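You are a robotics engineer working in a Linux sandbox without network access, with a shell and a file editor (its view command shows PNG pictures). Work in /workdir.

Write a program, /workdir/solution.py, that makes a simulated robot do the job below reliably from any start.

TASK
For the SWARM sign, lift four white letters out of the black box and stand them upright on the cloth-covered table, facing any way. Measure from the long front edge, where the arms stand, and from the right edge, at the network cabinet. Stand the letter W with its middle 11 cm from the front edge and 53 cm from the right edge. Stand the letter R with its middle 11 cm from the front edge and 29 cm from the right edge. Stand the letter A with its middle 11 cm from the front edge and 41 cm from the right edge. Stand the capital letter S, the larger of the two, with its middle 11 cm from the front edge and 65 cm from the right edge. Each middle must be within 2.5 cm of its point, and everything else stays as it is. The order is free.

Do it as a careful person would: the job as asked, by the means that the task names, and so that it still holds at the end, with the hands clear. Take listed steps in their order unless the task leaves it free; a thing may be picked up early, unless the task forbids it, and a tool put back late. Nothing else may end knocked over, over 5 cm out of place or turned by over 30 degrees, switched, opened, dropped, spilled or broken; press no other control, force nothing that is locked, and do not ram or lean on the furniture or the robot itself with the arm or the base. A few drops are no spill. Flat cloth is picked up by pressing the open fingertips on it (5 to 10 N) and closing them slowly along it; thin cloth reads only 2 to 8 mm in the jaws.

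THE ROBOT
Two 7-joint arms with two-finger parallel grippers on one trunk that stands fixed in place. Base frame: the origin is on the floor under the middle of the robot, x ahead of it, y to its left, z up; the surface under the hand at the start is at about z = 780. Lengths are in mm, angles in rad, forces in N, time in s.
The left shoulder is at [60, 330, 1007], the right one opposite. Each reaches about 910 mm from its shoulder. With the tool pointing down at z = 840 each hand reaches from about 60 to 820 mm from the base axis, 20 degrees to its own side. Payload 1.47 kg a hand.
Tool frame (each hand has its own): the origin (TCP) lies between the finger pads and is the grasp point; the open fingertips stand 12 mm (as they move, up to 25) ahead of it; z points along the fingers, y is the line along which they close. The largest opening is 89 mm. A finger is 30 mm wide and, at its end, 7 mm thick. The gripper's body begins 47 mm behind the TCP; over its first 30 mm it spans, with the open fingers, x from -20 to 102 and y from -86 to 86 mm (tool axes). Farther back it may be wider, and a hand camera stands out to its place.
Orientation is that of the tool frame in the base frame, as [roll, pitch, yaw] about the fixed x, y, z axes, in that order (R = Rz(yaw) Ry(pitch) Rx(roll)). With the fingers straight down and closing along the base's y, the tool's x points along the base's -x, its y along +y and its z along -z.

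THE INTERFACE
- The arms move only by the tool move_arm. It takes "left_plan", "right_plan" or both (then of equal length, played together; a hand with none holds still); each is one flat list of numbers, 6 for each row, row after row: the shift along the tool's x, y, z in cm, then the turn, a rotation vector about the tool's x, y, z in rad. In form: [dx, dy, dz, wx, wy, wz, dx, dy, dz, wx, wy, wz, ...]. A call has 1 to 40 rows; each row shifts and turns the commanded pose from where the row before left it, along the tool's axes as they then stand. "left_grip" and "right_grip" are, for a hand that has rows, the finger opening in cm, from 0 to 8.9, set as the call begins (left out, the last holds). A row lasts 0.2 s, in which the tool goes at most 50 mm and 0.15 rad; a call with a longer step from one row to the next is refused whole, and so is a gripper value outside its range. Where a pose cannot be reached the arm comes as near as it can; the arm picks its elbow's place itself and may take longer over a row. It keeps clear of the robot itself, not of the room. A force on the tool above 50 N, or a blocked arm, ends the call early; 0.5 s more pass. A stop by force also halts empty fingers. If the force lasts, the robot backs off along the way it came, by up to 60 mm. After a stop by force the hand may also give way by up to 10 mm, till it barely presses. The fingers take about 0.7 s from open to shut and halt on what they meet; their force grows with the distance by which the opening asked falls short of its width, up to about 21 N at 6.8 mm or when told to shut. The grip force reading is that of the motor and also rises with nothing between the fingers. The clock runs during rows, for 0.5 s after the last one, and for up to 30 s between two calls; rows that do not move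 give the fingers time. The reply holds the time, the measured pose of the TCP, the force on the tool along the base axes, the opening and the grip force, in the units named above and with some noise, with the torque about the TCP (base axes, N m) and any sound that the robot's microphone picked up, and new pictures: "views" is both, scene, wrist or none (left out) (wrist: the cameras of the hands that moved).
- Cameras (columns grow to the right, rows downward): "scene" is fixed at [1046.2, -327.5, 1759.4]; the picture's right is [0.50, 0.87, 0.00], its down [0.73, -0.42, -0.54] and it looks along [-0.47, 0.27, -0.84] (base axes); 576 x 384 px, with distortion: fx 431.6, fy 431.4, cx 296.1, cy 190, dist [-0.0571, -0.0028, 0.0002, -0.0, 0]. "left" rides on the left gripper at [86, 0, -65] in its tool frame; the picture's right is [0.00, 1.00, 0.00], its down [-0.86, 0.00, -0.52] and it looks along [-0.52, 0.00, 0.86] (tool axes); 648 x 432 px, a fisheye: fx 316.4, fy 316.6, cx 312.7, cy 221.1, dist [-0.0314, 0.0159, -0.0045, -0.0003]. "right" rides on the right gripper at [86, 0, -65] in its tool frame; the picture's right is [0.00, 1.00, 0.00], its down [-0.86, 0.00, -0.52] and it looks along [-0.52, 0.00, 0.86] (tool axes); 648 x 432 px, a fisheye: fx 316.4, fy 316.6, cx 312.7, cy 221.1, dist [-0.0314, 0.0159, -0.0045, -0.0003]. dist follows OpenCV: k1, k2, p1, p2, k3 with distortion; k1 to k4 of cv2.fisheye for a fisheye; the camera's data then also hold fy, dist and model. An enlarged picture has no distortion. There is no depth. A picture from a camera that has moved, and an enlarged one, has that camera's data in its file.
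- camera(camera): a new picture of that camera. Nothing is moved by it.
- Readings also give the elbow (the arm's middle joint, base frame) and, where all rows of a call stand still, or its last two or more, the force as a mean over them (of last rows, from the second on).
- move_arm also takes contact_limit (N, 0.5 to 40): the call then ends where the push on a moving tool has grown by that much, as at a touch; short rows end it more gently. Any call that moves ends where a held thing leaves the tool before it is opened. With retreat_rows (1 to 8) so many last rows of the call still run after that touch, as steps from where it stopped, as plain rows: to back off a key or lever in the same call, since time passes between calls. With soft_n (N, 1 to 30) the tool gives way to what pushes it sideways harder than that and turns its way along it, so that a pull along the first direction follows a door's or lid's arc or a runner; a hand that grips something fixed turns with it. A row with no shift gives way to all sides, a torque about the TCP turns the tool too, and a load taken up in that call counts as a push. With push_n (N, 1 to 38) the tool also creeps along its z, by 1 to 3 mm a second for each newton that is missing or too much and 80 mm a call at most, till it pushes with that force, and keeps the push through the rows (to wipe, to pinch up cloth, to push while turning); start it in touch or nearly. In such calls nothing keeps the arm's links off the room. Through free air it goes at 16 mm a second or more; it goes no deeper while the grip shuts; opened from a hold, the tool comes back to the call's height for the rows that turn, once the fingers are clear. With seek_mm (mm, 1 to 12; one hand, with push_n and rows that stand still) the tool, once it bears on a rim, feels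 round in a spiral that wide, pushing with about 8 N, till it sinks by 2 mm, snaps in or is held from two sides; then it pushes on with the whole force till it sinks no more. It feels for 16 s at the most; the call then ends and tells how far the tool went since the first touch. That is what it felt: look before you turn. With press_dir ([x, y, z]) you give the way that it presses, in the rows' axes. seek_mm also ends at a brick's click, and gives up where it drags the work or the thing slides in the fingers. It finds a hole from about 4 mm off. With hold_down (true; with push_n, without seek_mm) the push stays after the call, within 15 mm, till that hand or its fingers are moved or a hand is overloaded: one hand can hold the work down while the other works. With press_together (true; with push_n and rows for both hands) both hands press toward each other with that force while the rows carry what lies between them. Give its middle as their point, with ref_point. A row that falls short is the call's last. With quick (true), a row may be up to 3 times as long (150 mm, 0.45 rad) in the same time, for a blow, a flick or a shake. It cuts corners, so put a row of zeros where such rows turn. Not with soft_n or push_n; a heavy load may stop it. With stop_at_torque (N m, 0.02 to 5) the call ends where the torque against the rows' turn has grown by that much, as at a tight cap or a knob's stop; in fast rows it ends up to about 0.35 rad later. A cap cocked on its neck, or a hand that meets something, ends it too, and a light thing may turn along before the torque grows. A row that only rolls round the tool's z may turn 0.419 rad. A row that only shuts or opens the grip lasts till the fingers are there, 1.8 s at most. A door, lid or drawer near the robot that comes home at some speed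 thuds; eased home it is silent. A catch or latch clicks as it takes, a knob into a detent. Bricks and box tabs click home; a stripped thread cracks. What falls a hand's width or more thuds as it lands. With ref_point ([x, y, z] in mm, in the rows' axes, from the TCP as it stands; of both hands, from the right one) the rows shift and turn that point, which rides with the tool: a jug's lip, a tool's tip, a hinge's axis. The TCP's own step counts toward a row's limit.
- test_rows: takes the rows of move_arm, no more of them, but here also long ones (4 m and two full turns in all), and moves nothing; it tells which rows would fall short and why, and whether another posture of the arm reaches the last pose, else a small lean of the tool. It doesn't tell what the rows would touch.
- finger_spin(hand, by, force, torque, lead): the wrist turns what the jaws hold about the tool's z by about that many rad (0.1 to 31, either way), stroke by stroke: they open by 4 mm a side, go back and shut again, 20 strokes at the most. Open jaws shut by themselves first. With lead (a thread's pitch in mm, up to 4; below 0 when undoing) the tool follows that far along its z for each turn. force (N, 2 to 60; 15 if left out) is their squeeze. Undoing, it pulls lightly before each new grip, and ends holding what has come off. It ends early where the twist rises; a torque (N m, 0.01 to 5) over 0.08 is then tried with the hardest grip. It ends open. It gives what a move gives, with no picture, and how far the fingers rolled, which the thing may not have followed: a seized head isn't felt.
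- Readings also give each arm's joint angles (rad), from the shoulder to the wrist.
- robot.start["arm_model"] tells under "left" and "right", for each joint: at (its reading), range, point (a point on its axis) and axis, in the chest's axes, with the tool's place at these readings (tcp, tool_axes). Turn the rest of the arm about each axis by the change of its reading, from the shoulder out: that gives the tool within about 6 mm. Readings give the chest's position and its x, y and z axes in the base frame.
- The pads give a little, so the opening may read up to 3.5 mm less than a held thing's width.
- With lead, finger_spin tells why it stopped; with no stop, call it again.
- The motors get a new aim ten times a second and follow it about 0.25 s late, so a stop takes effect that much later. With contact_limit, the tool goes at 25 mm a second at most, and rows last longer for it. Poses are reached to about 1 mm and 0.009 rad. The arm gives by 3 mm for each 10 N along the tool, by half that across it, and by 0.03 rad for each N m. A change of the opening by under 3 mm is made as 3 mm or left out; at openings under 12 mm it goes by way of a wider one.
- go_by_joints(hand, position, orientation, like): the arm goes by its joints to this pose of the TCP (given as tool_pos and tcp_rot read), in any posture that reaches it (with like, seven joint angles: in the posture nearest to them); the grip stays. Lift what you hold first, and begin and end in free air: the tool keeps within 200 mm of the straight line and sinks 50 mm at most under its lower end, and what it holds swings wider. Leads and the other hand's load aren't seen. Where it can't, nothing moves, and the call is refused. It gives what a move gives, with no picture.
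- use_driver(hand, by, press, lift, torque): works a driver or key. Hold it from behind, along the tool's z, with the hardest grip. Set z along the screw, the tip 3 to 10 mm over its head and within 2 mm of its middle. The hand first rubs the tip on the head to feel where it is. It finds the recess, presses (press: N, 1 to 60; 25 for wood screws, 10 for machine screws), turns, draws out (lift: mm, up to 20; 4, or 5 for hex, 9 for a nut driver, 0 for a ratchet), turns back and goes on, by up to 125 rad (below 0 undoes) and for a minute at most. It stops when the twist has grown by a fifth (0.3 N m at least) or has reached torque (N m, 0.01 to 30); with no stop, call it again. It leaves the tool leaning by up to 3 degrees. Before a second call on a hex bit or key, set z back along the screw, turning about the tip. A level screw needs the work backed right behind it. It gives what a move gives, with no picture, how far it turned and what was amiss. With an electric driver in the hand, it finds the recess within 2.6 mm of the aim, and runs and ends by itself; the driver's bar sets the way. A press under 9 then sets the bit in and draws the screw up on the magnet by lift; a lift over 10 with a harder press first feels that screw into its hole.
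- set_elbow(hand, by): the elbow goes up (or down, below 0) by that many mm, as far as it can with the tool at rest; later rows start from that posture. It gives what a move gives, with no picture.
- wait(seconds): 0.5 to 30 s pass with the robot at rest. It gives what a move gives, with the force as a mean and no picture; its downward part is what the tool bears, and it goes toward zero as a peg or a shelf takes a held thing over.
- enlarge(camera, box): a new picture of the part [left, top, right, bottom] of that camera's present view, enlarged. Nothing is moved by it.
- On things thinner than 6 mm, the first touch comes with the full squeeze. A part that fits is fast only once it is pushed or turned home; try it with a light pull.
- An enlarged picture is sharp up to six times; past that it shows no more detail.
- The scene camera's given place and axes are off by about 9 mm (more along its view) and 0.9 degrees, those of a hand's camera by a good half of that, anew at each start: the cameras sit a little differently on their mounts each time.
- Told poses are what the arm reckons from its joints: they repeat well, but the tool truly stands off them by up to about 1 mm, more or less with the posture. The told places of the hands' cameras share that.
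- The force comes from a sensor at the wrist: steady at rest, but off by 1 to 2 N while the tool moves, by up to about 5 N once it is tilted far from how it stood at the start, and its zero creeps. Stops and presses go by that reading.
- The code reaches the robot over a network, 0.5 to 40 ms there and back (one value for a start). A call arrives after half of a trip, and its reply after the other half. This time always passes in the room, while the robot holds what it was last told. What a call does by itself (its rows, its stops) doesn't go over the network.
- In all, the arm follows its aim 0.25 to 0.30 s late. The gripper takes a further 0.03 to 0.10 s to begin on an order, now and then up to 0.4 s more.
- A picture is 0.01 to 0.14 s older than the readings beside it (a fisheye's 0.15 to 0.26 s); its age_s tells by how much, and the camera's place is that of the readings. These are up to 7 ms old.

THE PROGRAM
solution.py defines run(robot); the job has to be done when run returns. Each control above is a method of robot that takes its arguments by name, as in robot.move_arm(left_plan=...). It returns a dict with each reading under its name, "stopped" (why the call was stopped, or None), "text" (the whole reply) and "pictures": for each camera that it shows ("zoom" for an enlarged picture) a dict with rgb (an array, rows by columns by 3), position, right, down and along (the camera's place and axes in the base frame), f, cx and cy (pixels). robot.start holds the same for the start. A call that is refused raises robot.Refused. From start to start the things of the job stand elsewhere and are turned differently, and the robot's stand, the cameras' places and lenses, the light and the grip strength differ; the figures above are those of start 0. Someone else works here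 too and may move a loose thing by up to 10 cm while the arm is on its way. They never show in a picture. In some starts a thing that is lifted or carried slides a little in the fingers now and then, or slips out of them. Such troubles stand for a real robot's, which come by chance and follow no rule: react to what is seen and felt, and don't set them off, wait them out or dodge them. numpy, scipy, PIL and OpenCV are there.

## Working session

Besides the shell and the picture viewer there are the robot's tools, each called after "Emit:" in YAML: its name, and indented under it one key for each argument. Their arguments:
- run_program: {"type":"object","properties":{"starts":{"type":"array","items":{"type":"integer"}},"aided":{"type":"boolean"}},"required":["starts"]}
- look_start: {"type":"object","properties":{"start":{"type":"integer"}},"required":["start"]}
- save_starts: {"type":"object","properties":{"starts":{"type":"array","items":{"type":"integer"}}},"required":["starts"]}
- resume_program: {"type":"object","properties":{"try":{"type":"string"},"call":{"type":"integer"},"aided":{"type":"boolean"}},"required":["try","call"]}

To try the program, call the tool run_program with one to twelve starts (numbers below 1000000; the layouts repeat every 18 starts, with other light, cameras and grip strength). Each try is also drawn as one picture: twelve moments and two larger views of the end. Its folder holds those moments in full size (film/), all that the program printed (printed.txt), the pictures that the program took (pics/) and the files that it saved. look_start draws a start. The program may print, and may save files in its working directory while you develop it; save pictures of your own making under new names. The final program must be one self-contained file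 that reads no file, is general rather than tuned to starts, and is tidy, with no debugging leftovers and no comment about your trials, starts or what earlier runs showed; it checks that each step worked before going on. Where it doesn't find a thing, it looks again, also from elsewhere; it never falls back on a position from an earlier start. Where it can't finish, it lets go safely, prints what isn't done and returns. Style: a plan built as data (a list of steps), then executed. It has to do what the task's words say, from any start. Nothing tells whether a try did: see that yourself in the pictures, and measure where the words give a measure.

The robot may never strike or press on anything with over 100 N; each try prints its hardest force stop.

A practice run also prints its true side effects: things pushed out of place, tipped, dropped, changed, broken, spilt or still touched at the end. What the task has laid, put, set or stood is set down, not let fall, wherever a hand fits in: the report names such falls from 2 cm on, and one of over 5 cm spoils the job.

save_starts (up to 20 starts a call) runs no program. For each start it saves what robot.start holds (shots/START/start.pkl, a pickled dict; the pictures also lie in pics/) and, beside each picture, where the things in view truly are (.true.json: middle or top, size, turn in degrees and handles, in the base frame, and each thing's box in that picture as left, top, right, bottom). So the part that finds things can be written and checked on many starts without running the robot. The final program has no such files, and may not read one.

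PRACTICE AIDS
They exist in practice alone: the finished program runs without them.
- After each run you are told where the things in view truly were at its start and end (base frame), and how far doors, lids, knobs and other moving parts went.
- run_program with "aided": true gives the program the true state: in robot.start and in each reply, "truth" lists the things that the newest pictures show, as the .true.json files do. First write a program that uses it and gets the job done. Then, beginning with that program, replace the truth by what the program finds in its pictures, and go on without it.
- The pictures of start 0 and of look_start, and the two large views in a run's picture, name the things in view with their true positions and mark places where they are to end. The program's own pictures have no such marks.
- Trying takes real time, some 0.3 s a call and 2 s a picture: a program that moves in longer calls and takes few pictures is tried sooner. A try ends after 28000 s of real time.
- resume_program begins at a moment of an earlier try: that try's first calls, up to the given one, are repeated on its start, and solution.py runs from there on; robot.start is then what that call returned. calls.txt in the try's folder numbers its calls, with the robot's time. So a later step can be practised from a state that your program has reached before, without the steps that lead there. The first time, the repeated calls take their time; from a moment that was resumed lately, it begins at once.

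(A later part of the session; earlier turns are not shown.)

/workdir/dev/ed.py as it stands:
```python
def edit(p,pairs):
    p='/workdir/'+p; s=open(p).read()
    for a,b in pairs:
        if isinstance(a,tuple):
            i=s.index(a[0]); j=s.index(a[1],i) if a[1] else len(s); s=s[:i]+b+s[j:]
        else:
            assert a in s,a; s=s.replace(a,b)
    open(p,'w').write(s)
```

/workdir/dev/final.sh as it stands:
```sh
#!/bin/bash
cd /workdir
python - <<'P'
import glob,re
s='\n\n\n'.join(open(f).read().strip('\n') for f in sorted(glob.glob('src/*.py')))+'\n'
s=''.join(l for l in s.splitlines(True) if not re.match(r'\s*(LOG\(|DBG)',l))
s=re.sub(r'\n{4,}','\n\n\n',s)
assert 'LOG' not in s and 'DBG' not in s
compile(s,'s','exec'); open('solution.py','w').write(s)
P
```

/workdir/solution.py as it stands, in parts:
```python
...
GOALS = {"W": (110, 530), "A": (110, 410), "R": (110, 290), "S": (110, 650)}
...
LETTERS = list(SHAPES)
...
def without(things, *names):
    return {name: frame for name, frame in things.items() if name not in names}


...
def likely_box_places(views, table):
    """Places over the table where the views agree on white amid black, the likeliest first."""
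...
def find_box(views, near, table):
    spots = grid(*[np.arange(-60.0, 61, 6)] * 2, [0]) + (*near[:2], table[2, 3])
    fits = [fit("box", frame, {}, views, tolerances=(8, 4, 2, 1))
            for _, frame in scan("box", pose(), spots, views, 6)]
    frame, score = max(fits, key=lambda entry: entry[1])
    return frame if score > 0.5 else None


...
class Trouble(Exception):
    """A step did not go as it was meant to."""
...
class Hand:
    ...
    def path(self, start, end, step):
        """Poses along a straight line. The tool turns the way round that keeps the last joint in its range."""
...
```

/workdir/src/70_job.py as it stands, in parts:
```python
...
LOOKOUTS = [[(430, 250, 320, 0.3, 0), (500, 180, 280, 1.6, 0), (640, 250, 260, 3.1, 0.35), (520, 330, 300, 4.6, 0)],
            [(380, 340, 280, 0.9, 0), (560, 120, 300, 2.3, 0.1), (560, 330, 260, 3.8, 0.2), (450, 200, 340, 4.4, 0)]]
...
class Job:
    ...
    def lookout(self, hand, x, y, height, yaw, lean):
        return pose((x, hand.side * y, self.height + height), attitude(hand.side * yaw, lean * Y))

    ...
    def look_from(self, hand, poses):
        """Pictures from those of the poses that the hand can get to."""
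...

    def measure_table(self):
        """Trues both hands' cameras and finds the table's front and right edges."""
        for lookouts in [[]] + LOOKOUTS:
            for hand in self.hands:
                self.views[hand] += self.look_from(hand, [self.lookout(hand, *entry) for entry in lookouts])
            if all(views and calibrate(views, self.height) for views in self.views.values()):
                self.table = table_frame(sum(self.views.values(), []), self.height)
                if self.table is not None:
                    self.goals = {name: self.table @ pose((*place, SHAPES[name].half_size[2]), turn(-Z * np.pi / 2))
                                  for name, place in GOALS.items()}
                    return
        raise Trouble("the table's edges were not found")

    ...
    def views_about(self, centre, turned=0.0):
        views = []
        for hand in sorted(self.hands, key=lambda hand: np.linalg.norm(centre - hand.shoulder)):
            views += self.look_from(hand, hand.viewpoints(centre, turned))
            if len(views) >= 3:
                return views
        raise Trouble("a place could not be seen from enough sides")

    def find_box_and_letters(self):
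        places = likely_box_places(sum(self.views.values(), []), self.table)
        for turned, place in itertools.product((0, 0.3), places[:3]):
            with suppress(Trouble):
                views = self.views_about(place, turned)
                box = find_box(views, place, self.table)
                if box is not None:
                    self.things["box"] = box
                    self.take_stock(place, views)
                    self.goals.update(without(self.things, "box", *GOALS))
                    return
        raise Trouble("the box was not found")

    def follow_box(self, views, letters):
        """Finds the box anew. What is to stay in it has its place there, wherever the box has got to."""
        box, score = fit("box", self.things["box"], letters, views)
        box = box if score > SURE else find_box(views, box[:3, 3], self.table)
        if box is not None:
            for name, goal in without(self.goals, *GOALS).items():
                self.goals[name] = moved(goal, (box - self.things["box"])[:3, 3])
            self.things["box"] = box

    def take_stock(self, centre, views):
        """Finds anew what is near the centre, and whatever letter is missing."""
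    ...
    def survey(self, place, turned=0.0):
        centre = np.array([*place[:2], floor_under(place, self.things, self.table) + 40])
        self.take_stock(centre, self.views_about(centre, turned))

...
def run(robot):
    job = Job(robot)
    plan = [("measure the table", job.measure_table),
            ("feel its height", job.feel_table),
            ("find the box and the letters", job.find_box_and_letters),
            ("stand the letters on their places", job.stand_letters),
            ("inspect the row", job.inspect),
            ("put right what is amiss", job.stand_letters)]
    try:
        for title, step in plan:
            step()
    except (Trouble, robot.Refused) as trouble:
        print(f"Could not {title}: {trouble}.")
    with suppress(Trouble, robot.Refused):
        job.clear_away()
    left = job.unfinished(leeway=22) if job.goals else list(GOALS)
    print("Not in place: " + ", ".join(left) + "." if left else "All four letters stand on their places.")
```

```bash
cd /workdir; for f in runs/*/log.txt; do awk -v f=$f '/MOVE/{m=$0} /left the tool/&&/ \. /{ if (prev !~ /o 0.0/) {split(f,a,"/"); sub(/.*MOVE/,"",m); print a[2], substr(m,1,110), "@", $7,$8,$9,$10, $(NF-1)}} {if ($0 ~ / \. /) prev=$0}' $f; done | sed 's/  */ /g; s/r[0-9.]* lean/lean/; s/st[0-9]* //' | cut -c1-190; head -5 runs/014_start101/calls.txt | cut -c1-200; ls runs/014_start101
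```

```text
009_start16 R right d34 w40 o54 lean0->0 [669.9 -92.2 871.9] -> [ 422. -227. 810.] up [0. 0. 1.] @ [ 451.4 -207.7 958.9] now
010_start5 R left d34 w40 o54 lean0->0 [628.2 182. 871.9] -> [ 424. -228. 810.] up [0. 0. 1.] @ [ 423.8 -224.9 872.9] now
010_start7 W right d34 w40 o54 lean0->0 [570.4 -52.9 871.9] -> [472. 63. 810.] up [0. 0. 1.] @ [493. 38. 959.1] o now
010_start9 W right d34 w40 o54 lean0->0 [ 693.7 -250.4 871.9] -> [472. 12. 810.] up [0. 0. 1.] @ [472.2 12. 864.7] o now
010_start9 A right d34 w40 o54 lean0->0 [ 660.3 -200.3 871.9] -> [ 472. -108. 810.] up [0. 0. 1.] @ [ 472.1 -108.5 959. now
011_start10 S left d34 w40 o54 lean3->5 [365.3 267. 827.4] -> [423.9 234.3 810. ] up [0. 0. 1.] @ [417.6 239.1 959.7] o now
011_start11 S left d34 w40 o54 lean0->0 [453.3 260.7 829.9] -> [472. 182. 810.] up [0. 0. 1.] @ [451.9 260.5 951.3] o now
011_start11 S left d34 w40 o54 lean0->0 [405.1 304.8 829.9] -> [472. 182. 810.] up [0. 0. 1.] @ [472. 181.1 951.2] o now
011_start15 R left d34 w40 o54 lean0->0 [674.1 224.7 871.9] -> [ 472.7 -176.1 810. ] up [0. 0. 1.] @ [ 473.6 -172.8 867.7] now
011_start7 R left d34 w40 o54 lean0->0 [574.1 59.4 871.9] -> [ 472. -176. 810.] up [0. 0. 1.] @ [574.2 59.6 958.1] o now
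012_start16 A left d16 w31 o45 lean60->30 [ 490.6 -306.8 832.3] -> [ 423. -107. 810.] up [0. 0. 1.] @ [ 456.2 -106.6 859.4] now
012_start22 A right d34 w40 o54 lean0->0 [ 661.4 -181.8 871.9] -> [ 472. -108. 810.] up [0. 0. 1.] @ [ 471.9 -108.9 869.3] now
012_start9 S right d34 w40 o49 lean0->0 [ 711. -130.9 871.9] -> [472. 133. 810.] up [0. 0. 1.] @ [472. 133.4 865.4] o now
012_start9 S left d34 w40 o54 lean26->69 [471.6 179.6 822.3] -> [472. 133. 810.] up [0. 0. 1.] @ [479.7 159.5 867.8] o now
014_start101 S left d34 w40 o46 lean0->0 [714.2 252.6 871.9] -> [473. 182. 810.] up [0. 0. 1.] @ [472.9 182. 869.2] o now
014_start103 W right d34 w40 o54 lean0->0 [ 694.4 -219.5 871.9] -> [472. 10.9 810. ] up [0. 0. 1.] @ [ 693.6 -218.7 935.5] now
015_start121 R right d34 w40 o54 lean0->0 [ 675.2 -105.4 871.9] -> [ 472. -229. 810.] up [0. 0. 1.] @ [ 472.1 -225.9 869.1] now
1 1.6 s go_by_joints
2 2.8 s go_by_joints
3 3.6 s move_arm
4 5.9 s go_by_joints
5 6.7 s move_arm
calls.txt
film
film.png
log.txt
pics
printed.txt
shots.pkl
solution.py
```

```bash
cd /workdir; cat > /tmp/e5.py <<'E'
import sys; sys.path.insert(0,'dev')
from ed import edit
edit('src/70_job.py',[
('''    def measure_table(self):
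''','''    def look_over_table(self, lookouts):
        for hand in self.hands:
            self.views[hand] += self.look_from(hand, [self.lookout(hand, *entry) for entry in lookouts])

    def measure_table(self):
'''),
('''            for hand in self.hands:
                self.views[hand] += self.look_from(hand, [self.lookout(hand, *entry) for entry in lookouts])
            if all(''','''            self.look_over_table(lookouts)
            if all('''),
(('''    def find_box_and_letters(self):''','''    def follow_box('''),'''    def locate_box(self):
        """Looks closely at the likeliest places and, if the box is at none, over the whole table again."""
        for turned, lookouts in ((0, []), (0.3, LOOKOUTS[-1])):
            self.look_over_table(lookouts)
            for place in likely_box_places(sum(self.views.values(), []), self.table)[:3]:
                with suppress(Trouble):
                    views = self.views_about(place, turned)
                    box = find_box(views, place, self.table)
                    if box is not None:
                        self.things["box"] = box
                        self.take_stock(place, views)
                        return
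        raise Trouble("the box was not found")

    def count_letters(self):
        """Looks from other sides for letters not yet seen, and notes where those are that have to stay."""
        for turned in (0.25, -0.25):
            if any(name not in self.things for name in LETTERS):
                self.survey(self.things["box"][:3, 3], turned)
        self.goals.update(without(self.things, "box", *GOALS))

'''),
('''            ("find the box and the letters", job.find_box_and_letters),
''','''            ("find the box", job.locate_box),
            ("find all its letters", job.count_letters),
'''),
])
E
python /tmp/e5.py; dev/final.sh; sed -n '/^# -* the job/,$p' solution.py
```

```text
# ----------------------------------------------------------------------------------- the job

# Where the left hand looks from, the right one mirroring it: x, y, height over the table, yaw, lean.
LOOKOUTS = [[(430, 250, 320, 0.3, 0), (500, 180, 280, 1.6, 0), (640, 250, 260, 3.1, 0.35), (520, 330, 300, 4.6, 0)],
            [(380, 340, 280, 0.9, 0), (560, 120, 300, 2.3, 0.1), (560, 330, 260, 3.8, 0.2), (450, 200, 340, 4.4, 0)]]
PARKED = (330, 400, 320, 0.9, 0)
TRAVEL_HEIGHT = 225.0       # over the table; from there on an empty hand may swing
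LOW = 170.0                 # below this height the fingers may be among the letters
MOST_MOVES = 40


class Job:
    """What is known of the scene, and the steps that make up the job."""

    def __init__(self, robot):
        self.hands = [Hand(robot, "left"), Hand(robot, "right")]
        self.parked, self.failed, self.dropped = set(), [], set()
        self.height, self.table = TABLE_HEIGHT, None
        self.views, self.things, self.goals = {hand: [] for hand in self.hands}, {}, {}

    # ---- getting about

    def lookout(self, hand, x, y, height, yaw, lean):
        return pose((x, hand.side * y, self.height + height), attitude(hand.side * yaw, lean * Y))

    def raised(self, hand, tool):
        return hand.eased(moved(tool, Z * max(0, self.height + TRAVEL_HEIGHT - tool[2, 3])))

    def rise(self, hand):
        """Lifts a low hand straight up or, where the arm can't do that, while it turns to point down."""
        if hand.tool[2, 3] < self.height + TRAVEL_HEIGHT - 30:
            try:
                hand.go(self.raised(hand, hand.aim))
            except Trouble:
                hand.go(self.raised(hand, moved(hand.aim, 0, swing_between(hand.aim[:3, 2], -Z))))

    def park(self, hand):
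        if hand not in self.parked:
            self.rise(hand)
            hand.swing(self.lookout(hand, *PARKED))
            self.parked.add(hand)

    def travel(self, hand, target):
        """Swings a hand to a pose high over the table, once the other one is out of its way."""
        self.park(self.hands[hand is self.hands[0]])
        self.rise(hand)
        self.parked.discard(hand)
        hand.swing(target)

    def look_from(self, hand, poses):
        """Pictures from those of the poses that the hand can get to."""
        views = []
        for target in poses:
            with suppress(Trouble):
                self.travel(hand, target)
                if hand.opening < WIDE_OPEN - 5:
                    hand.grip(WIDE_OPEN)
                views.append(hand.look())
        return views

    # ---- finding out where things are

    def look_over_table(self, lookouts):
        for hand in self.hands:
            self.views[hand] += self.look_from(hand, [self.lookout(hand, *entry) for entry in lookouts])

    def measure_table(self):
        """Trues both hands' cameras and finds the table's front and right edges."""
        for lookouts in [[]] + LOOKOUTS:
            self.look_over_table(lookouts)
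            if all(views and calibrate(views, self.height) for views in self.views.values()):
                self.table = table_frame(sum(self.views.values(), []), self.height)
                if self.table is not None:
                    self.goals = {name: self.table @ pose((*place, SHAPES[name].half_size[2]), turn(-Z * np.pi / 2))
                                  for name, place in GOALS.items()}
                    return
        raise Trouble("the table's edges were not found")

    def feel_table(self):
        """Touches the cloth near the front edge, and measures anew if it isn't at the height assumed."""
        hand, gap = self.hands[0], 40
        tool = pose(to_base(self.table, np.array([45, 700, fingertip(gap)])), attitude(0.5, 0 * Y))
        self.travel(hand, self.raised(hand, tool))
        hand.go(moved(tool, 45 * Z), opening=gap)
        touched = self.press_down(hand, moved(tool, -45 * Z))
        error = hand.tool[2, 3] - tool[2, 3]
        self.rise(hand)
        if not touched:
            raise Trouble("the table's top was not felt")
        if abs(error) > 2.5:
            self.height += error
            self.measure_table()

    def views_about(self, centre, turned=0.0):
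        views = []
        for hand in sorted(self.hands, key=lambda hand: np.linalg.norm(centre - hand.shoulder)):
            views += self.look_from(hand, hand.viewpoints(centre, turned))
            if len(views) >= 3:
                return views
        raise Trouble("a place could not be seen from enough sides")

    def locate_box(self):
        """Looks closely at the likeliest places and, if the box is at none, over the whole table again."""
        for turned, lookouts in ((0, []), (0.3, LOOKOUTS[-1])):
            self.look_over_table(lookouts)
            for place in likely_box_places(sum(self.views.values(), []), self.table)[:3]:
                with suppress(Trouble):
                    views = self.views_about(place, turned)
                    box = find_box(views, place, self.table)
                    if box is not None:
                        self.things["box"] = box
                        self.take_stock(place, views)
                        return
        raise Trouble("the box was not found")

    def count_letters(self):
        """Looks from other sides for letters not yet seen, and notes where those are that have to stay."""
        for turned in (0.25, -0.25):
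            if any(name not in self.things for name in LETTERS):
                self.survey(self.things["box"][:3, 3], turned)
        self.goals.update(without(self.things, "box", *GOALS))

    def follow_box(self, views, letters):
        """Finds the box anew. What is to stay in it has its place there, wherever the box has got to."""
        box, score = fit("box", self.things["box"], letters, views)
        box = box if score > SURE else find_box(views, box[:3, 3], self.table)
        if box is not None:
            for name, goal in without(self.goals, *GOALS).items():
                self.goals[name] = moved(goal, (box - self.things["box"])[:3, 3])
            self.things["box"] = box

    def take_stock(self, centre, views):
        """Finds anew what is near the centre, and whatever letter is missing."""
        near = {name: frame for name, frame in self.things.items() if np.abs(frame[:2, 3] - centre[:2]).max() < 120}
        if near.pop("box", None) is not None:
            self.follow_box(views, near)
        known = without(self.things, *near)
        names = [name for name in LETTERS if name not in known]
        self.things = {**known, **find_letters(names, near, known, views, centre, self.table)}

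    def survey(self, place, turned=0.0):
        centre = np.array([*place[:2], floor_under(place, self.things, self.table) + 40])
        self.take_stock(centre, self.views_about(centre, turned))

    def search(self, place):
        """Looks for missing letters: in the box, from other sides, and then all round the place."""
        box = self.things["box"][:3, 3]
        around = to_local(self.table, place) + grid((0, -170, 170), (0, -200, 200), [0])
        around = to_base(self.table, np.unique(np.clip(around, (100, 150, 0), (380, 1050, 0)), axis=0))
        for spot in [box, *sorted(around, key=lambda spot: np.linalg.norm(spot - place))]:
            if all(name in self.things for name in self.goals):
                return
            with suppress(Trouble):
                self.survey(spot, 0.25)

    def confirm(self, hand, name, expected, leeway, least_score=0.45):
        """Looks at a letter from close by. Gives its pose if it is about where it is expected."""
        views, others = [hand.look()], without(self.things, name)
        near, far = (fit(name, expected, others, views, tolerances=steps) for steps in ((1.5,), (8, 4, 2, 1.5)))
        frame, score = near if near[1] > far[1] - 0.04 and apart(near[0], far[0]) > 3 else far
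        spots = grid(*[np.arange(-42.0, 43, 3)] * 2, [0]) + expected[:3, 3]
        rivals = [fit(name, rival, others, views, tolerances=(4, 2))
                  for _, rival in scan(name, pose(axes=expected[:3, :3]), spots, views, 3)]
        outdone = any(rival_score > max(score + 0.03, 0.4) and np.linalg.norm(rival[:3, 3] - frame[:3, 3]) > 6
                      and not overlaps(name, rival, others) for rival, rival_score in rivals)
        if score < least_score or outdone or apart(frame, expected) > leeway:
            raise Trouble(f"{name} is not where it was expected")
        return frame

    # ---- the steps of one move

    @staticmethod
    def press_down(hand, lowest):
        """Lowers the hand till it bears on something, as a second push has to bear out."""
        for attempt in range(8):
            before = hand.tool[2, 3]
            if not hand.creep(lowest, 2.5, step=2.5):
                return False
            if attempt and before - hand.tool[2, 3] < 2:
                return True
        return False

    def approach(self, move):
        """Brings the open fingers to just short of the letter, and trues the route by what the camera shows."""
        hand, grip = move.hand, move.grip
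        hover = backed(grip.tool, grip.depth + 8)
        above = hand.eased(backed(hover, 25))
        self.travel(hand, self.raised(hand, above))
        hand.go(above, opening=grip.opening)
        if hand.creep(hover, 4, step=5):
            raise Trouble(f"something is in the way above {move.name}")
        seen = self.confirm(hand, move.name, self.things[move.name], 7)
        correction = seen @ inverse(self.things[move.name])
        move.route[:2] = [correction @ tool for tool in move.route[:2]]
        self.things[move.name] = seen
        if not hand.can_follow(move.route):
            raise Trouble(f"the arm can't carry {move.name} that way")

    def enclose(self, move):
        """Lowers the fingers to both sides of the letter, and sees that it is still between them."""
        hand, tool = move.hand, move.route[0]
        hand.go(backed(tool, move.grip.depth + 8), step=5)
        if hand.creep(tool, 3):
            if np.linalg.norm(hand.tool[:3, 3] - tool[:3, 3]) > 0.3 * move.grip.depth:
                raise Trouble(f"a finger met something beside {move.name}")
            hand.go(backed(hand.aim, 1))
        self.confirm(hand, move.name, self.things[move.name], 7, least_score=0)

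    @staticmethod
    def holds(move):
        return abs(move.hand.opening - move.grip.width) < 6

    def close(self, move):
        move.hand.grip(0)
        if not self.holds(move):
            raise Trouble(f"the fingers did not close on {move.name}")

    def carry(self, move):
        hand, route = move.hand, move.route
        if hand.creep(moved(hand.aim, 3 * Z), 10):
            raise Trouble(f"{move.name} is stuck")
        if route[1][2, 3] > route[0][2, 3] + 10:
            hand.go(route[1], step=25)
            hand.go(*route[2:-1], step=25)
        elif any(hand.creep(tool, 5, step=5) for tool in route[2:-1]):
            raise Trouble(f"{move.name} met something")
        if not self.holds(move):
            raise Trouble(f"{move.name} slipped out")

    def set_down(self, move):
        """Lowers the letter till the floor bears it, or has pushed it up between slippery fingers."""
        self.press_down(move.hand, moved(move.route[-1], -10 * Z))
        if not self.holds(move):
            raise Trouble(f"{move.name} slipped out")
        self.dropped.discard(move.name)

    def draw(self, move):
        """Presses the fingertips on the letter and draws it along."""
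        hand = move.hand
        if not self.press_down(hand, moved(move.route[0], -12 * Z)):
            raise Trouble(f"the top of {move.name} was not felt")
        for tool in move.route[2:-1]:
            if hand.run_rows([moved(tool, Z * (hand.aim - tool)[2, 3])], 4, push_n=5):
                raise Trouble(f"{move.name} could not be drawn along")

    def let_go(self, move):
        move.hand.grip(move.grip.opening)
        move.hand.go(backed(move.hand.aim, move.grip.depth + 20), step=12)

    def check_placed(self, move):
        """A letter that stood all along is checked from where the hand is, any other from all sides."""
        stood = min(self.things[move.name][2, 2], move.target[2, 2]) > 0.999 and move.grip.depth
        self.things[move.name] = move.target
        if stood:
            self.things[move.name] = self.confirm(move.hand, move.name, move.target, 12)
        else:
            self.survey(move.target[:3, 3])

    def put_back(self, move):
        """Takes a letter back to where it came from, or failing that sets it down where it is."""
        hand, start = move.hand, move.route[0]
        peak = max(tool[2, 3] for tool in move.route)
        with suppress(Trouble):
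            if apart(hand.tool, start) > 15:
                hand.go(*(hand.eased(moved(tool, Z * (peak - tool[2, 3]))) for tool in (hand.aim, start)), step=15)
                hand.creep(moved(start, Z * min(move.grip.depth, peak - start[2, 3])), 3, step=5)
        with suppress(Trouble):
            self.press_down(hand, moved(hand.aim, Z * (self.height + 15 - hand.aim[2, 3])))
        hand.grip(move.grip.opening)

    def recover(self, move):
        """Puts down what the hand still holds, gets clear, and looks where things now are."""
        hand, last_seen = move.hand, self.things.pop(move.name)
        at_work = hand.gripping or hand.tool[2, 3] < self.height + LOW
        places = (hand.tool if at_work else last_seen)[:3, 3], move.grip.tool[:3, 3]
        if hand.gripping and self.holds(move):
            self.put_back(move)
        elif hand.gripping:
            self.dropped.add(move.name)
        if hand.tool[2, 3] < self.height + LOW:
            with suppress(Trouble):
                hand.go(backed(hand.aim, move.grip.depth + 10), step=12)
        now, before = (self.things["box"][:3, 3] if in_box(place, self.things) else place for place in places)
        self.survey(now)
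        if np.linalg.norm(now - before) > 60:
            self.survey(before)
        self.search(now)

    # ---- the letters

    def in_place(self, name, leeway):
        """Whether the letter has been stood on its goal or, if it was to stay put, is still about as it was."""
        if name not in self.things or name in self.dropped:
            return False
        frame, goal = self.things[name], self.goals[name]
        distance = np.linalg.norm((frame - goal)[:3, 3])
        if name in GOALS:
            return distance < leeway and frame[2, 2] > 0.985
        return distance < 40 and frame[2, 2] > 0.9 and abs(frame[:3, 1] @ goal[:3, 1]) > 0.9

    def unfinished(self, leeway=14):
        return [name for name in self.goals if not self.in_place(name, leeway)]

    def stand_letters(self):
        lifting = [self.approach, self.enclose, self.close, self.carry, self.set_down, self.let_go, self.check_placed]
        drawing = [self.approach, self.draw, self.let_go, self.check_placed]
        looked_again = False
        for _ in range(MOST_MOVES):
            names = self.unfinished()
            if not names:
                return
            planner = Planner(self.hands, self.table, self.things, self.failed)
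            move = planner.next_move([name for name in names if name in self.things], self.goals)
            if not move and looked_again:
                raise Trouble("no way was found to take " + ", ".join(names))
            looked_again = not move
            if not move:
                for name in filter(self.things.__contains__, names):
                    self.survey(self.things[name][:3, 3], 0.25)
                self.search(self.things["box"][:3, 3])
                continue
            try:
                for step in lifting if move.grip.depth else drawing:
                    step(move)
            except Trouble as trouble:
                print(f"Looking again: {trouble}.")
                self.failed.append(move)
                with suppress(Trouble):
                    self.recover(move)

    def inspect(self):
        """Looks over the row and into the box once more."""
        row = sorted((self.goals[name][:3, 3] for name in GOALS), key=lambda place: place[1])
        for place in ((row[0] + row[1]) / 2, (row[2] + row[3]) / 2, self.things["box"][:3, 3]):
            self.survey(place)

    def clear_away(self):
        for hand in self.hands:
            self.park(hand)


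def run(robot):
    job = Job(robot)
    plan = [("measure the table", job.measure_table),
            ("feel its height", job.feel_table),
            ("find the box", job.locate_box),
            ("find all its letters", job.count_letters),
            ("stand the letters on their places", job.stand_letters),
            ("inspect the row", job.inspect),
            ("put right what is amiss", job.stand_letters)]
    try:
        for title, step in plan:
            step()
    except (Trouble, robot.Refused) as trouble:
        print(f"Could not {title}: {trouble}.")
    with suppress(Trouble, robot.Refused):
        job.clear_away()
    left = job.unfinished(leeway=22) if job.goals else list(GOALS)
    print("Not in place: " + ", ".join(left) + "." if left else "All four letters stand on their places.")
```

Emit:
run_program:
  starts: [2001,2002,2003,2004,2005,2006,2007,2008,2009,2010,2011,2012]

```text
start 2001: the program ran to its end; ended at 421 s after 216 calls; force stops 0; side effects: none; picture: runs/016_start2001/film.png
truly, at the start (base frame, mm): letter w middle [694.0, 87.0, 852.0], turned -89.0 degrees; table's front strip top [509.0, 82.0, 780.0], turned -90.0 degrees; letter r middle [649.0, 210.0, 852.0], turned -89.0 degrees; letter a middle [661.0, 152.0, 852.0], turned 1.0 degrees; capital letter s middle [702.0, 207.0, 852.0], turned -93.0 degrees; letter box middle [690.0, 138.0, 827.0], turned -90.0 degrees; small letter s middle [726.0, 149.0, 844.0], turned -2.0 degrees
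truly, at the end (base frame, mm): letter w middle [472.0, 15.0, 810.0], turned -90.0 degrees; table's front strip top [509.0, 82.0, 780.0], turned -90.0 degrees; letter r middle [472.0, -226.0, 810.0], turned -90.0 degrees; letter a middle [472.0, -106.0, 810.0], turned -90.0 degrees; capital letter s middle [472.0, 134.0, 810.0], turned -90.0 degrees
Looking again: R is not where it was expected.
All four letters stand on their places.

start 2002: the program ran to its end; ended at 430 s after 222 calls; force stops 0; side effects: none; picture: runs/016_start2002/film.png
truly, at the start (base frame, mm): letter w middle [694.0, -232.0, 852.0], turned -89.0 degrees; table's front strip top [509.0, 82.0, 780.0], turned -90.0 degrees; letter r middle [649.0, -109.0, 852.0], turned -89.0 degrees; letter a middle [661.0, -167.0, 852.0], turned 1.0 degrees; capital letter s middle [702.0, -112.0, 852.0], turned -93.0 degrees; letter box middle [690.0, -181.0, 827.0], turned -90.0 degrees; small letter s middle [726.0, -170.0, 844.0], turned -2.0 degrees
truly, at the end (base frame, mm): letter w middle [471.0, 13.0, 810.0], turned -90.0 degrees; table's front strip top [509.0, 82.0, 780.0], turned -90.0 degrees; letter r middle [470.0, -228.0, 810.0], turned -90.0 degrees; letter a middle [471.0, -107.0, 810.0], turned 90.0 degrees; capital letter s middle [471.0, 134.0, 810.0], turned -90.0 degrees
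truly, parts that move: swing handle turns from 0 (shut) to 50 (open) degrees: 38 at the start, 38 to 38 on the way, 38 at the end
Looking again: the right hand did not get there (stopped in row 1 (right hand): the held thing left the tool; the commanded pose is now the measured one).
All four letters stand on their places.

start 2003: the program ran to its end; ended at 359 s after 184 calls; force stops 0; side effects: none; picture: runs/016_start2003/film.png
truly, at the start (base frame, mm): letter w middle [644.0, 65.0, 852.0], turned -89.0 degrees; table's front strip top [459.0, 82.0, 780.0], turned -90.0 degrees; letter r middle [599.0, 188.0, 852.0], turned -89.0 degrees; letter a middle [611.0, 130.0, 852.0], turned 1.0 degrees; capital letter s middle [652.0, 185.0, 852.0], turned -93.0 degrees; letter box middle [640.0, 116.0, 827.0], turned -90.0 degrees; small letter s middle [676.0, 127.0, 844.0], turned -2.0 degrees
truly, at the end (base frame, mm): letter w middle [424.0, 13.0, 810.0], turned -90.0 degrees; table's front strip top [459.0, 82.0, 780.0], turned -90.0 degrees; letter r middle [424.0, -227.0, 810.0], turned -90.0 degrees; letter a middle [424.0, -109.0, 810.0], turned -90.0 degrees; capital letter s middle [425.0, 134.0, 810.0], turned -90.0 degrees
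truly, parts that move: swing handle turns from 0 (shut) to 50 (open) degrees: 38 at the start, 38 to 38 on the way, 38 at the end; cabinet latch turns from 0 (shut) to 120 (open) degrees: 26 at the start, 26 to 26 on the way, 26 at the end
All four letters stand on their places.

start 2004: the program ran to its end; ended at 440 s after 215 calls; force stops 0; side effects: none; picture: runs/016_start2004/film.png
truly, at the start (base frame, mm): letter w middle [694.0, 72.0, 852.0], turned -89.0 degrees; table's front strip top [509.0, 182.0, 780.0], turned -90.0 degrees; letter r middle [649.0, 195.0, 852.0], turned -89.0 degrees; letter a middle [661.0, 137.0, 852.0], turned 1.0 degrees; capital letter s middle [702.0, 192.0, 852.0], turned -93.0 degrees; letter box middle [690.0, 123.0, 827.0], turned -90.0 degrees; small letter s middle [726.0, 134.0, 844.0], turned -2.0 degrees
truly, at the end (base frame, mm): letter w middle [472.0, 110.0, 810.0], turned -90.0 degrees; table's front strip top [509.0, 182.0, 780.0], turned -90.0 degrees; letter r middle [472.0, -128.0, 810.0], turned -90.0 degrees; letter a middle [472.0, -10.0, 810.0], turned -90.0 degrees; capital letter s middle [472.0, 233.0, 810.0], turned -90.0 degrees
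truly, parts that move: swing handle turns from 0 (shut) to 50 (open) degrees: 38 at the start, 38 to 38 on the way, 38 at the end
Looking again: W slipped out.
All four letters stand on their places.

start 2005: the program ran to its end; ended at 400 s after 201 calls; force stops 0; side effects: none; picture: runs/016_start2005/film.png
truly, at the start (base frame, mm): letter w middle [593.0, -57.0, 852.0], turned -89.0 degrees; table's front strip top [509.0, 132.0, 780.0], turned -90.0 degrees; letter r middle [548.0, 66.0, 852.0], turned -89.0 degrees; letter a middle [560.0, 8.0, 852.0], turned 1.0 degrees; capital letter s middle [601.0, 63.0, 852.0], turned -93.0 degrees; small letter s middle [625.0, 5.0, 844.0], turned -2.0 degrees; letter box middle [589.0, -6.0, 827.0], turned -90.0 degrees
truly, at the end (base frame, mm): letter w middle [473.0, 65.0, 810.0], turned 0.0 degrees; table's front strip top [509.0, 132.0, 780.0], turned -90.0 degrees; letter r middle [474.0, -175.0, 810.0], turned -90.0 degrees; letter a middle [472.0, -56.0, 810.0], turned -180.0 degrees; capital letter s middle [473.0, 186.0, 810.0], turned -90.0 degrees
Looking again: S is not where it was expected.
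All four letters stand on their places.

start 2006: the program ran to its end; ended at 337 s after 169 calls; force stops 0; side effects: none; picture: runs/016_start2006/film.png
truly, at the start (base frame, mm): letter w middle [694.0, -180.0, 852.0], turned -89.0 degrees; table's front strip top [509.0, 132.0, 780.0], turned -90.0 degrees; letter r middle [649.0, -57.0, 852.0], turned -89.0 degrees; letter a middle [661.0, -115.0, 852.0], turned 1.0 degrees; capital letter s middle [702.0, -60.0, 852.0], turned -93.0 degrees; letter box middle [690.0, -129.0, 827.0], turned -90.0 degrees; small letter s middle [726.0, -118.0, 844.0], turned -2.0 degrees
truly, at the end (base frame, mm): letter w middle [473.0, 64.0, 810.0], turned -90.0 degrees; table's front strip top [509.0, 132.0, 780.0], turned -90.0 degrees; letter r middle [473.0, -176.0, 810.0], turned -90.0 degrees; letter a middle [474.0, -56.0, 810.0], turned 90.0 degrees; capital letter s middle [473.0, 185.0, 810.0], turned -90.0 degrees
All four letters stand on their places.

start 2007: the program ran to its end; ended at 423 s after 221 calls; force stops 0; side effects: none; picture: runs/016_start2007/film.png
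truly, at the start (base frame, mm): letter w middle [694.0, -250.0, 852.0], turned -89.0 degrees; table's front strip top [509.0, 82.0, 780.0], turned -90.0 degrees; letter r middle [649.0, -127.0, 852.0], turned -89.0 degrees; letter a middle [661.0, -185.0, 852.0], turned 1.0 degrees; capital letter s middle [702.0, -130.0, 852.0], turned -93.0 degrees; letter box middle [690.0, -199.0, 827.0], turned -90.0 degrees; small letter s middle [726.0, -188.0, 844.0], turned -2.0 degrees
truly, at the end (base frame, mm): letter w middle [471.0, 12.0, 810.0], turned -90.0 degrees; table's front strip top [509.0, 82.0, 780.0], turned -90.0 degrees; letter r middle [472.0, -229.0, 810.0], turned -90.0 degrees; letter a middle [472.0, -107.0, 810.0], turned 90.0 degrees; capital letter s middle [472.0, 132.0, 810.0], turned -90.0 degrees
Looking again: the right hand did not get there (stopped in row 17 (right hand): the held thing left the tool; the commanded pose is now the measured one).
All four letters stand on their places.

start 2008: the program ran to its end; ended at 424 s after 217 calls; force stops 0; side effects: none; picture: runs/016_start2008/film.png
truly, at the start (base frame, mm): letter w middle [644.0, 175.0, 852.0], turned -89.0 degrees; table's front strip top [459.0, 183.0, 780.0], turned -90.0 degrees; letter r middle [599.0, 298.0, 852.0], turned -89.0 degrees; letter a middle [611.0, 240.0, 852.0], turned 1.0 degrees; capital letter s middle [652.0, 295.0, 852.0], turned -93.0 degrees; small letter s middle [676.0, 237.0, 844.0], turned -2.0 degrees; letter box middle [640.0, 226.0, 827.0], turned -90.0 degrees
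truly, at the end (base frame, mm): letter w middle [423.0, 115.0, 810.0], turned -90.0 degrees; table's front strip top [459.0, 183.0, 780.0], turned -90.0 degrees; letter r middle [423.0, -125.0, 810.0], turned -90.0 degrees; letter a middle [424.0, -6.0, 810.0], turned -90.0 degrees; capital letter s middle [423.0, 237.0, 810.0], turned -90.0 degrees
Looking again: the left hand did not get there (stopped in row 22 (left hand): the held thing left the tool; the commanded pose is now the measured one).
All four letters stand on their places.

start 2009: the program ran to its end; ended at 358 s after 184 calls; force stops 0; side effects: none; picture: runs/016_start2009/film.png
truly, at the start (base frame, mm): letter w middle [694.0, 136.0, 852.0], turned -89.0 degrees; table's front strip top [509.0, 132.0, 780.0], turned -90.0 degrees; letter r middle [649.0, 259.0, 852.0], turned -89.0 degrees; letter a middle [661.0, 201.0, 852.0], turned 1.0 degrees; capital letter s middle [702.0, 256.0, 852.0], turned -93.0 degrees; letter box middle [690.0, 187.0, 827.0], turned -90.0 degrees; small letter s middle [726.0, 198.0, 844.0], turned -2.0 degrees
truly, at the end (base frame, mm): letter w middle [472.0, 64.0, 810.0], turned -90.0 degrees; table's front strip top [509.0, 132.0, 780.0], turned -90.0 degrees; letter r middle [472.0, -177.0, 810.0], turned -90.0 degrees; letter a middle [472.0, -58.0, 810.0], turned -90.0 degrees; capital letter s middle [472.0, 185.0, 810.0], turned -90.0 degrees
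truly, parts that move: swing handle turns from 0 (shut) to 50 (open) degrees: 38 at the start, 38 to 38 on the way, 38 at the end
All four letters stand on their places.

start 2010: the program ran to its end; ended at 369 s after 187 calls; force stops 0; side effects: none; picture: runs/016_start2010/film.png
truly, at the start (base frame, mm): letter w middle [644.0, 0.0, 852.0], turned -89.0 degrees; table's front strip top [459.0, 132.0, 780.0], turned -90.0 degrees; letter r middle [599.0, 123.0, 852.0], turned -89.0 degrees; letter a middle [611.0, 65.0, 852.0], turned 1.0 degrees; capital letter s middle [652.0, 120.0, 852.0], turned -93.0 degrees; letter box middle [640.0, 51.0, 827.0], turned -90.0 degrees; small letter s middle [676.0, 62.0, 844.0], turned -2.0 degrees
truly, at the end (base frame, mm): letter w middle [422.0, 60.0, 810.0], turned -90.0 degrees; table's front strip top [459.0, 132.0, 780.0], turned -90.0 degrees; letter r middle [423.0, -179.0, 810.0], turned -90.0 degrees; letter a middle [423.0, -59.0, 810.0], turned -90.0 degrees; capital letter s middle [423.0, 183.0, 810.0], turned -90.0 degrees
All four letters stand on their places.

start 2011: the program ran to its end; ended at 398 s after 200 calls; force stops 0; side effects: none; picture: runs/016_start2011/film.png
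truly, at the start (base frame, mm): letter w middle [694.0, -220.0, 852.0], turned -89.0 degrees; table's front strip top [509.0, 82.0, 780.0], turned -90.0 degrees; letter r middle [649.0, -97.0, 852.0], turned -89.0 degrees; letter a middle [661.0, -155.0, 852.0], turned 1.0 degrees; capital letter s middle [702.0, -100.0, 852.0], turned -93.0 degrees
truly, at the end (base frame, mm): letter w middle [472.0, 13.0, 810.0], turned -90.0 degrees; table's front strip top [509.0, 82.0, 780.0], turned -90.0 degrees; letter r middle [473.0, -227.0, 810.0], turned -90.0 degrees; letter a middle [472.0, -107.0, 810.0], turned 90.0 degrees; capital letter s middle [472.0, 134.0, 810.0], turned -90.0 degrees
truly, parts that move: swing handle turns from 0 (shut) to 50 (open) degrees: 38 at the start, 38 to 38 on the way, 38 at the end
Looking again: A is not where it was expected.
All four letters stand on their places.

start 2012: the program ran to its end; ended at 336 s after 169 calls; force stops 0; side effects: none; picture: runs/016_start2012/film.png
truly, at the start (base frame, mm): letter w middle [694.0, -152.0, 852.0], turned -89.0 degrees; table's front strip top [509.0, 132.0, 780.0], turned -90.0 degrees; letter r middle [649.0, -29.0, 852.0], turned -89.0 degrees; letter a middle [661.0, -87.0, 852.0], turned 1.0 degrees; capital letter s middle [702.0, -32.0, 852.0], turned -93.0 degrees; letter box middle [690.0, -101.0, 827.0], turned -90.0 degrees; small letter s middle [726.0, -90.0, 844.0], turned -2.0 degrees
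truly, at the end (base frame, mm): letter w middle [472.0, 61.0, 810.0], turned -90.0 degrees; table's front strip top [509.0, 132.0, 780.0], turned -90.0 degrees; letter r middle [472.0, -179.0, 810.0], turned -90.0 degrees; letter a middle [472.0, -60.0, 810.0], turned 90.0 degrees; capital letter s middle [472.0, 182.0, 810.0], turned -90.0 degrees
All four letters stand on their places.
```

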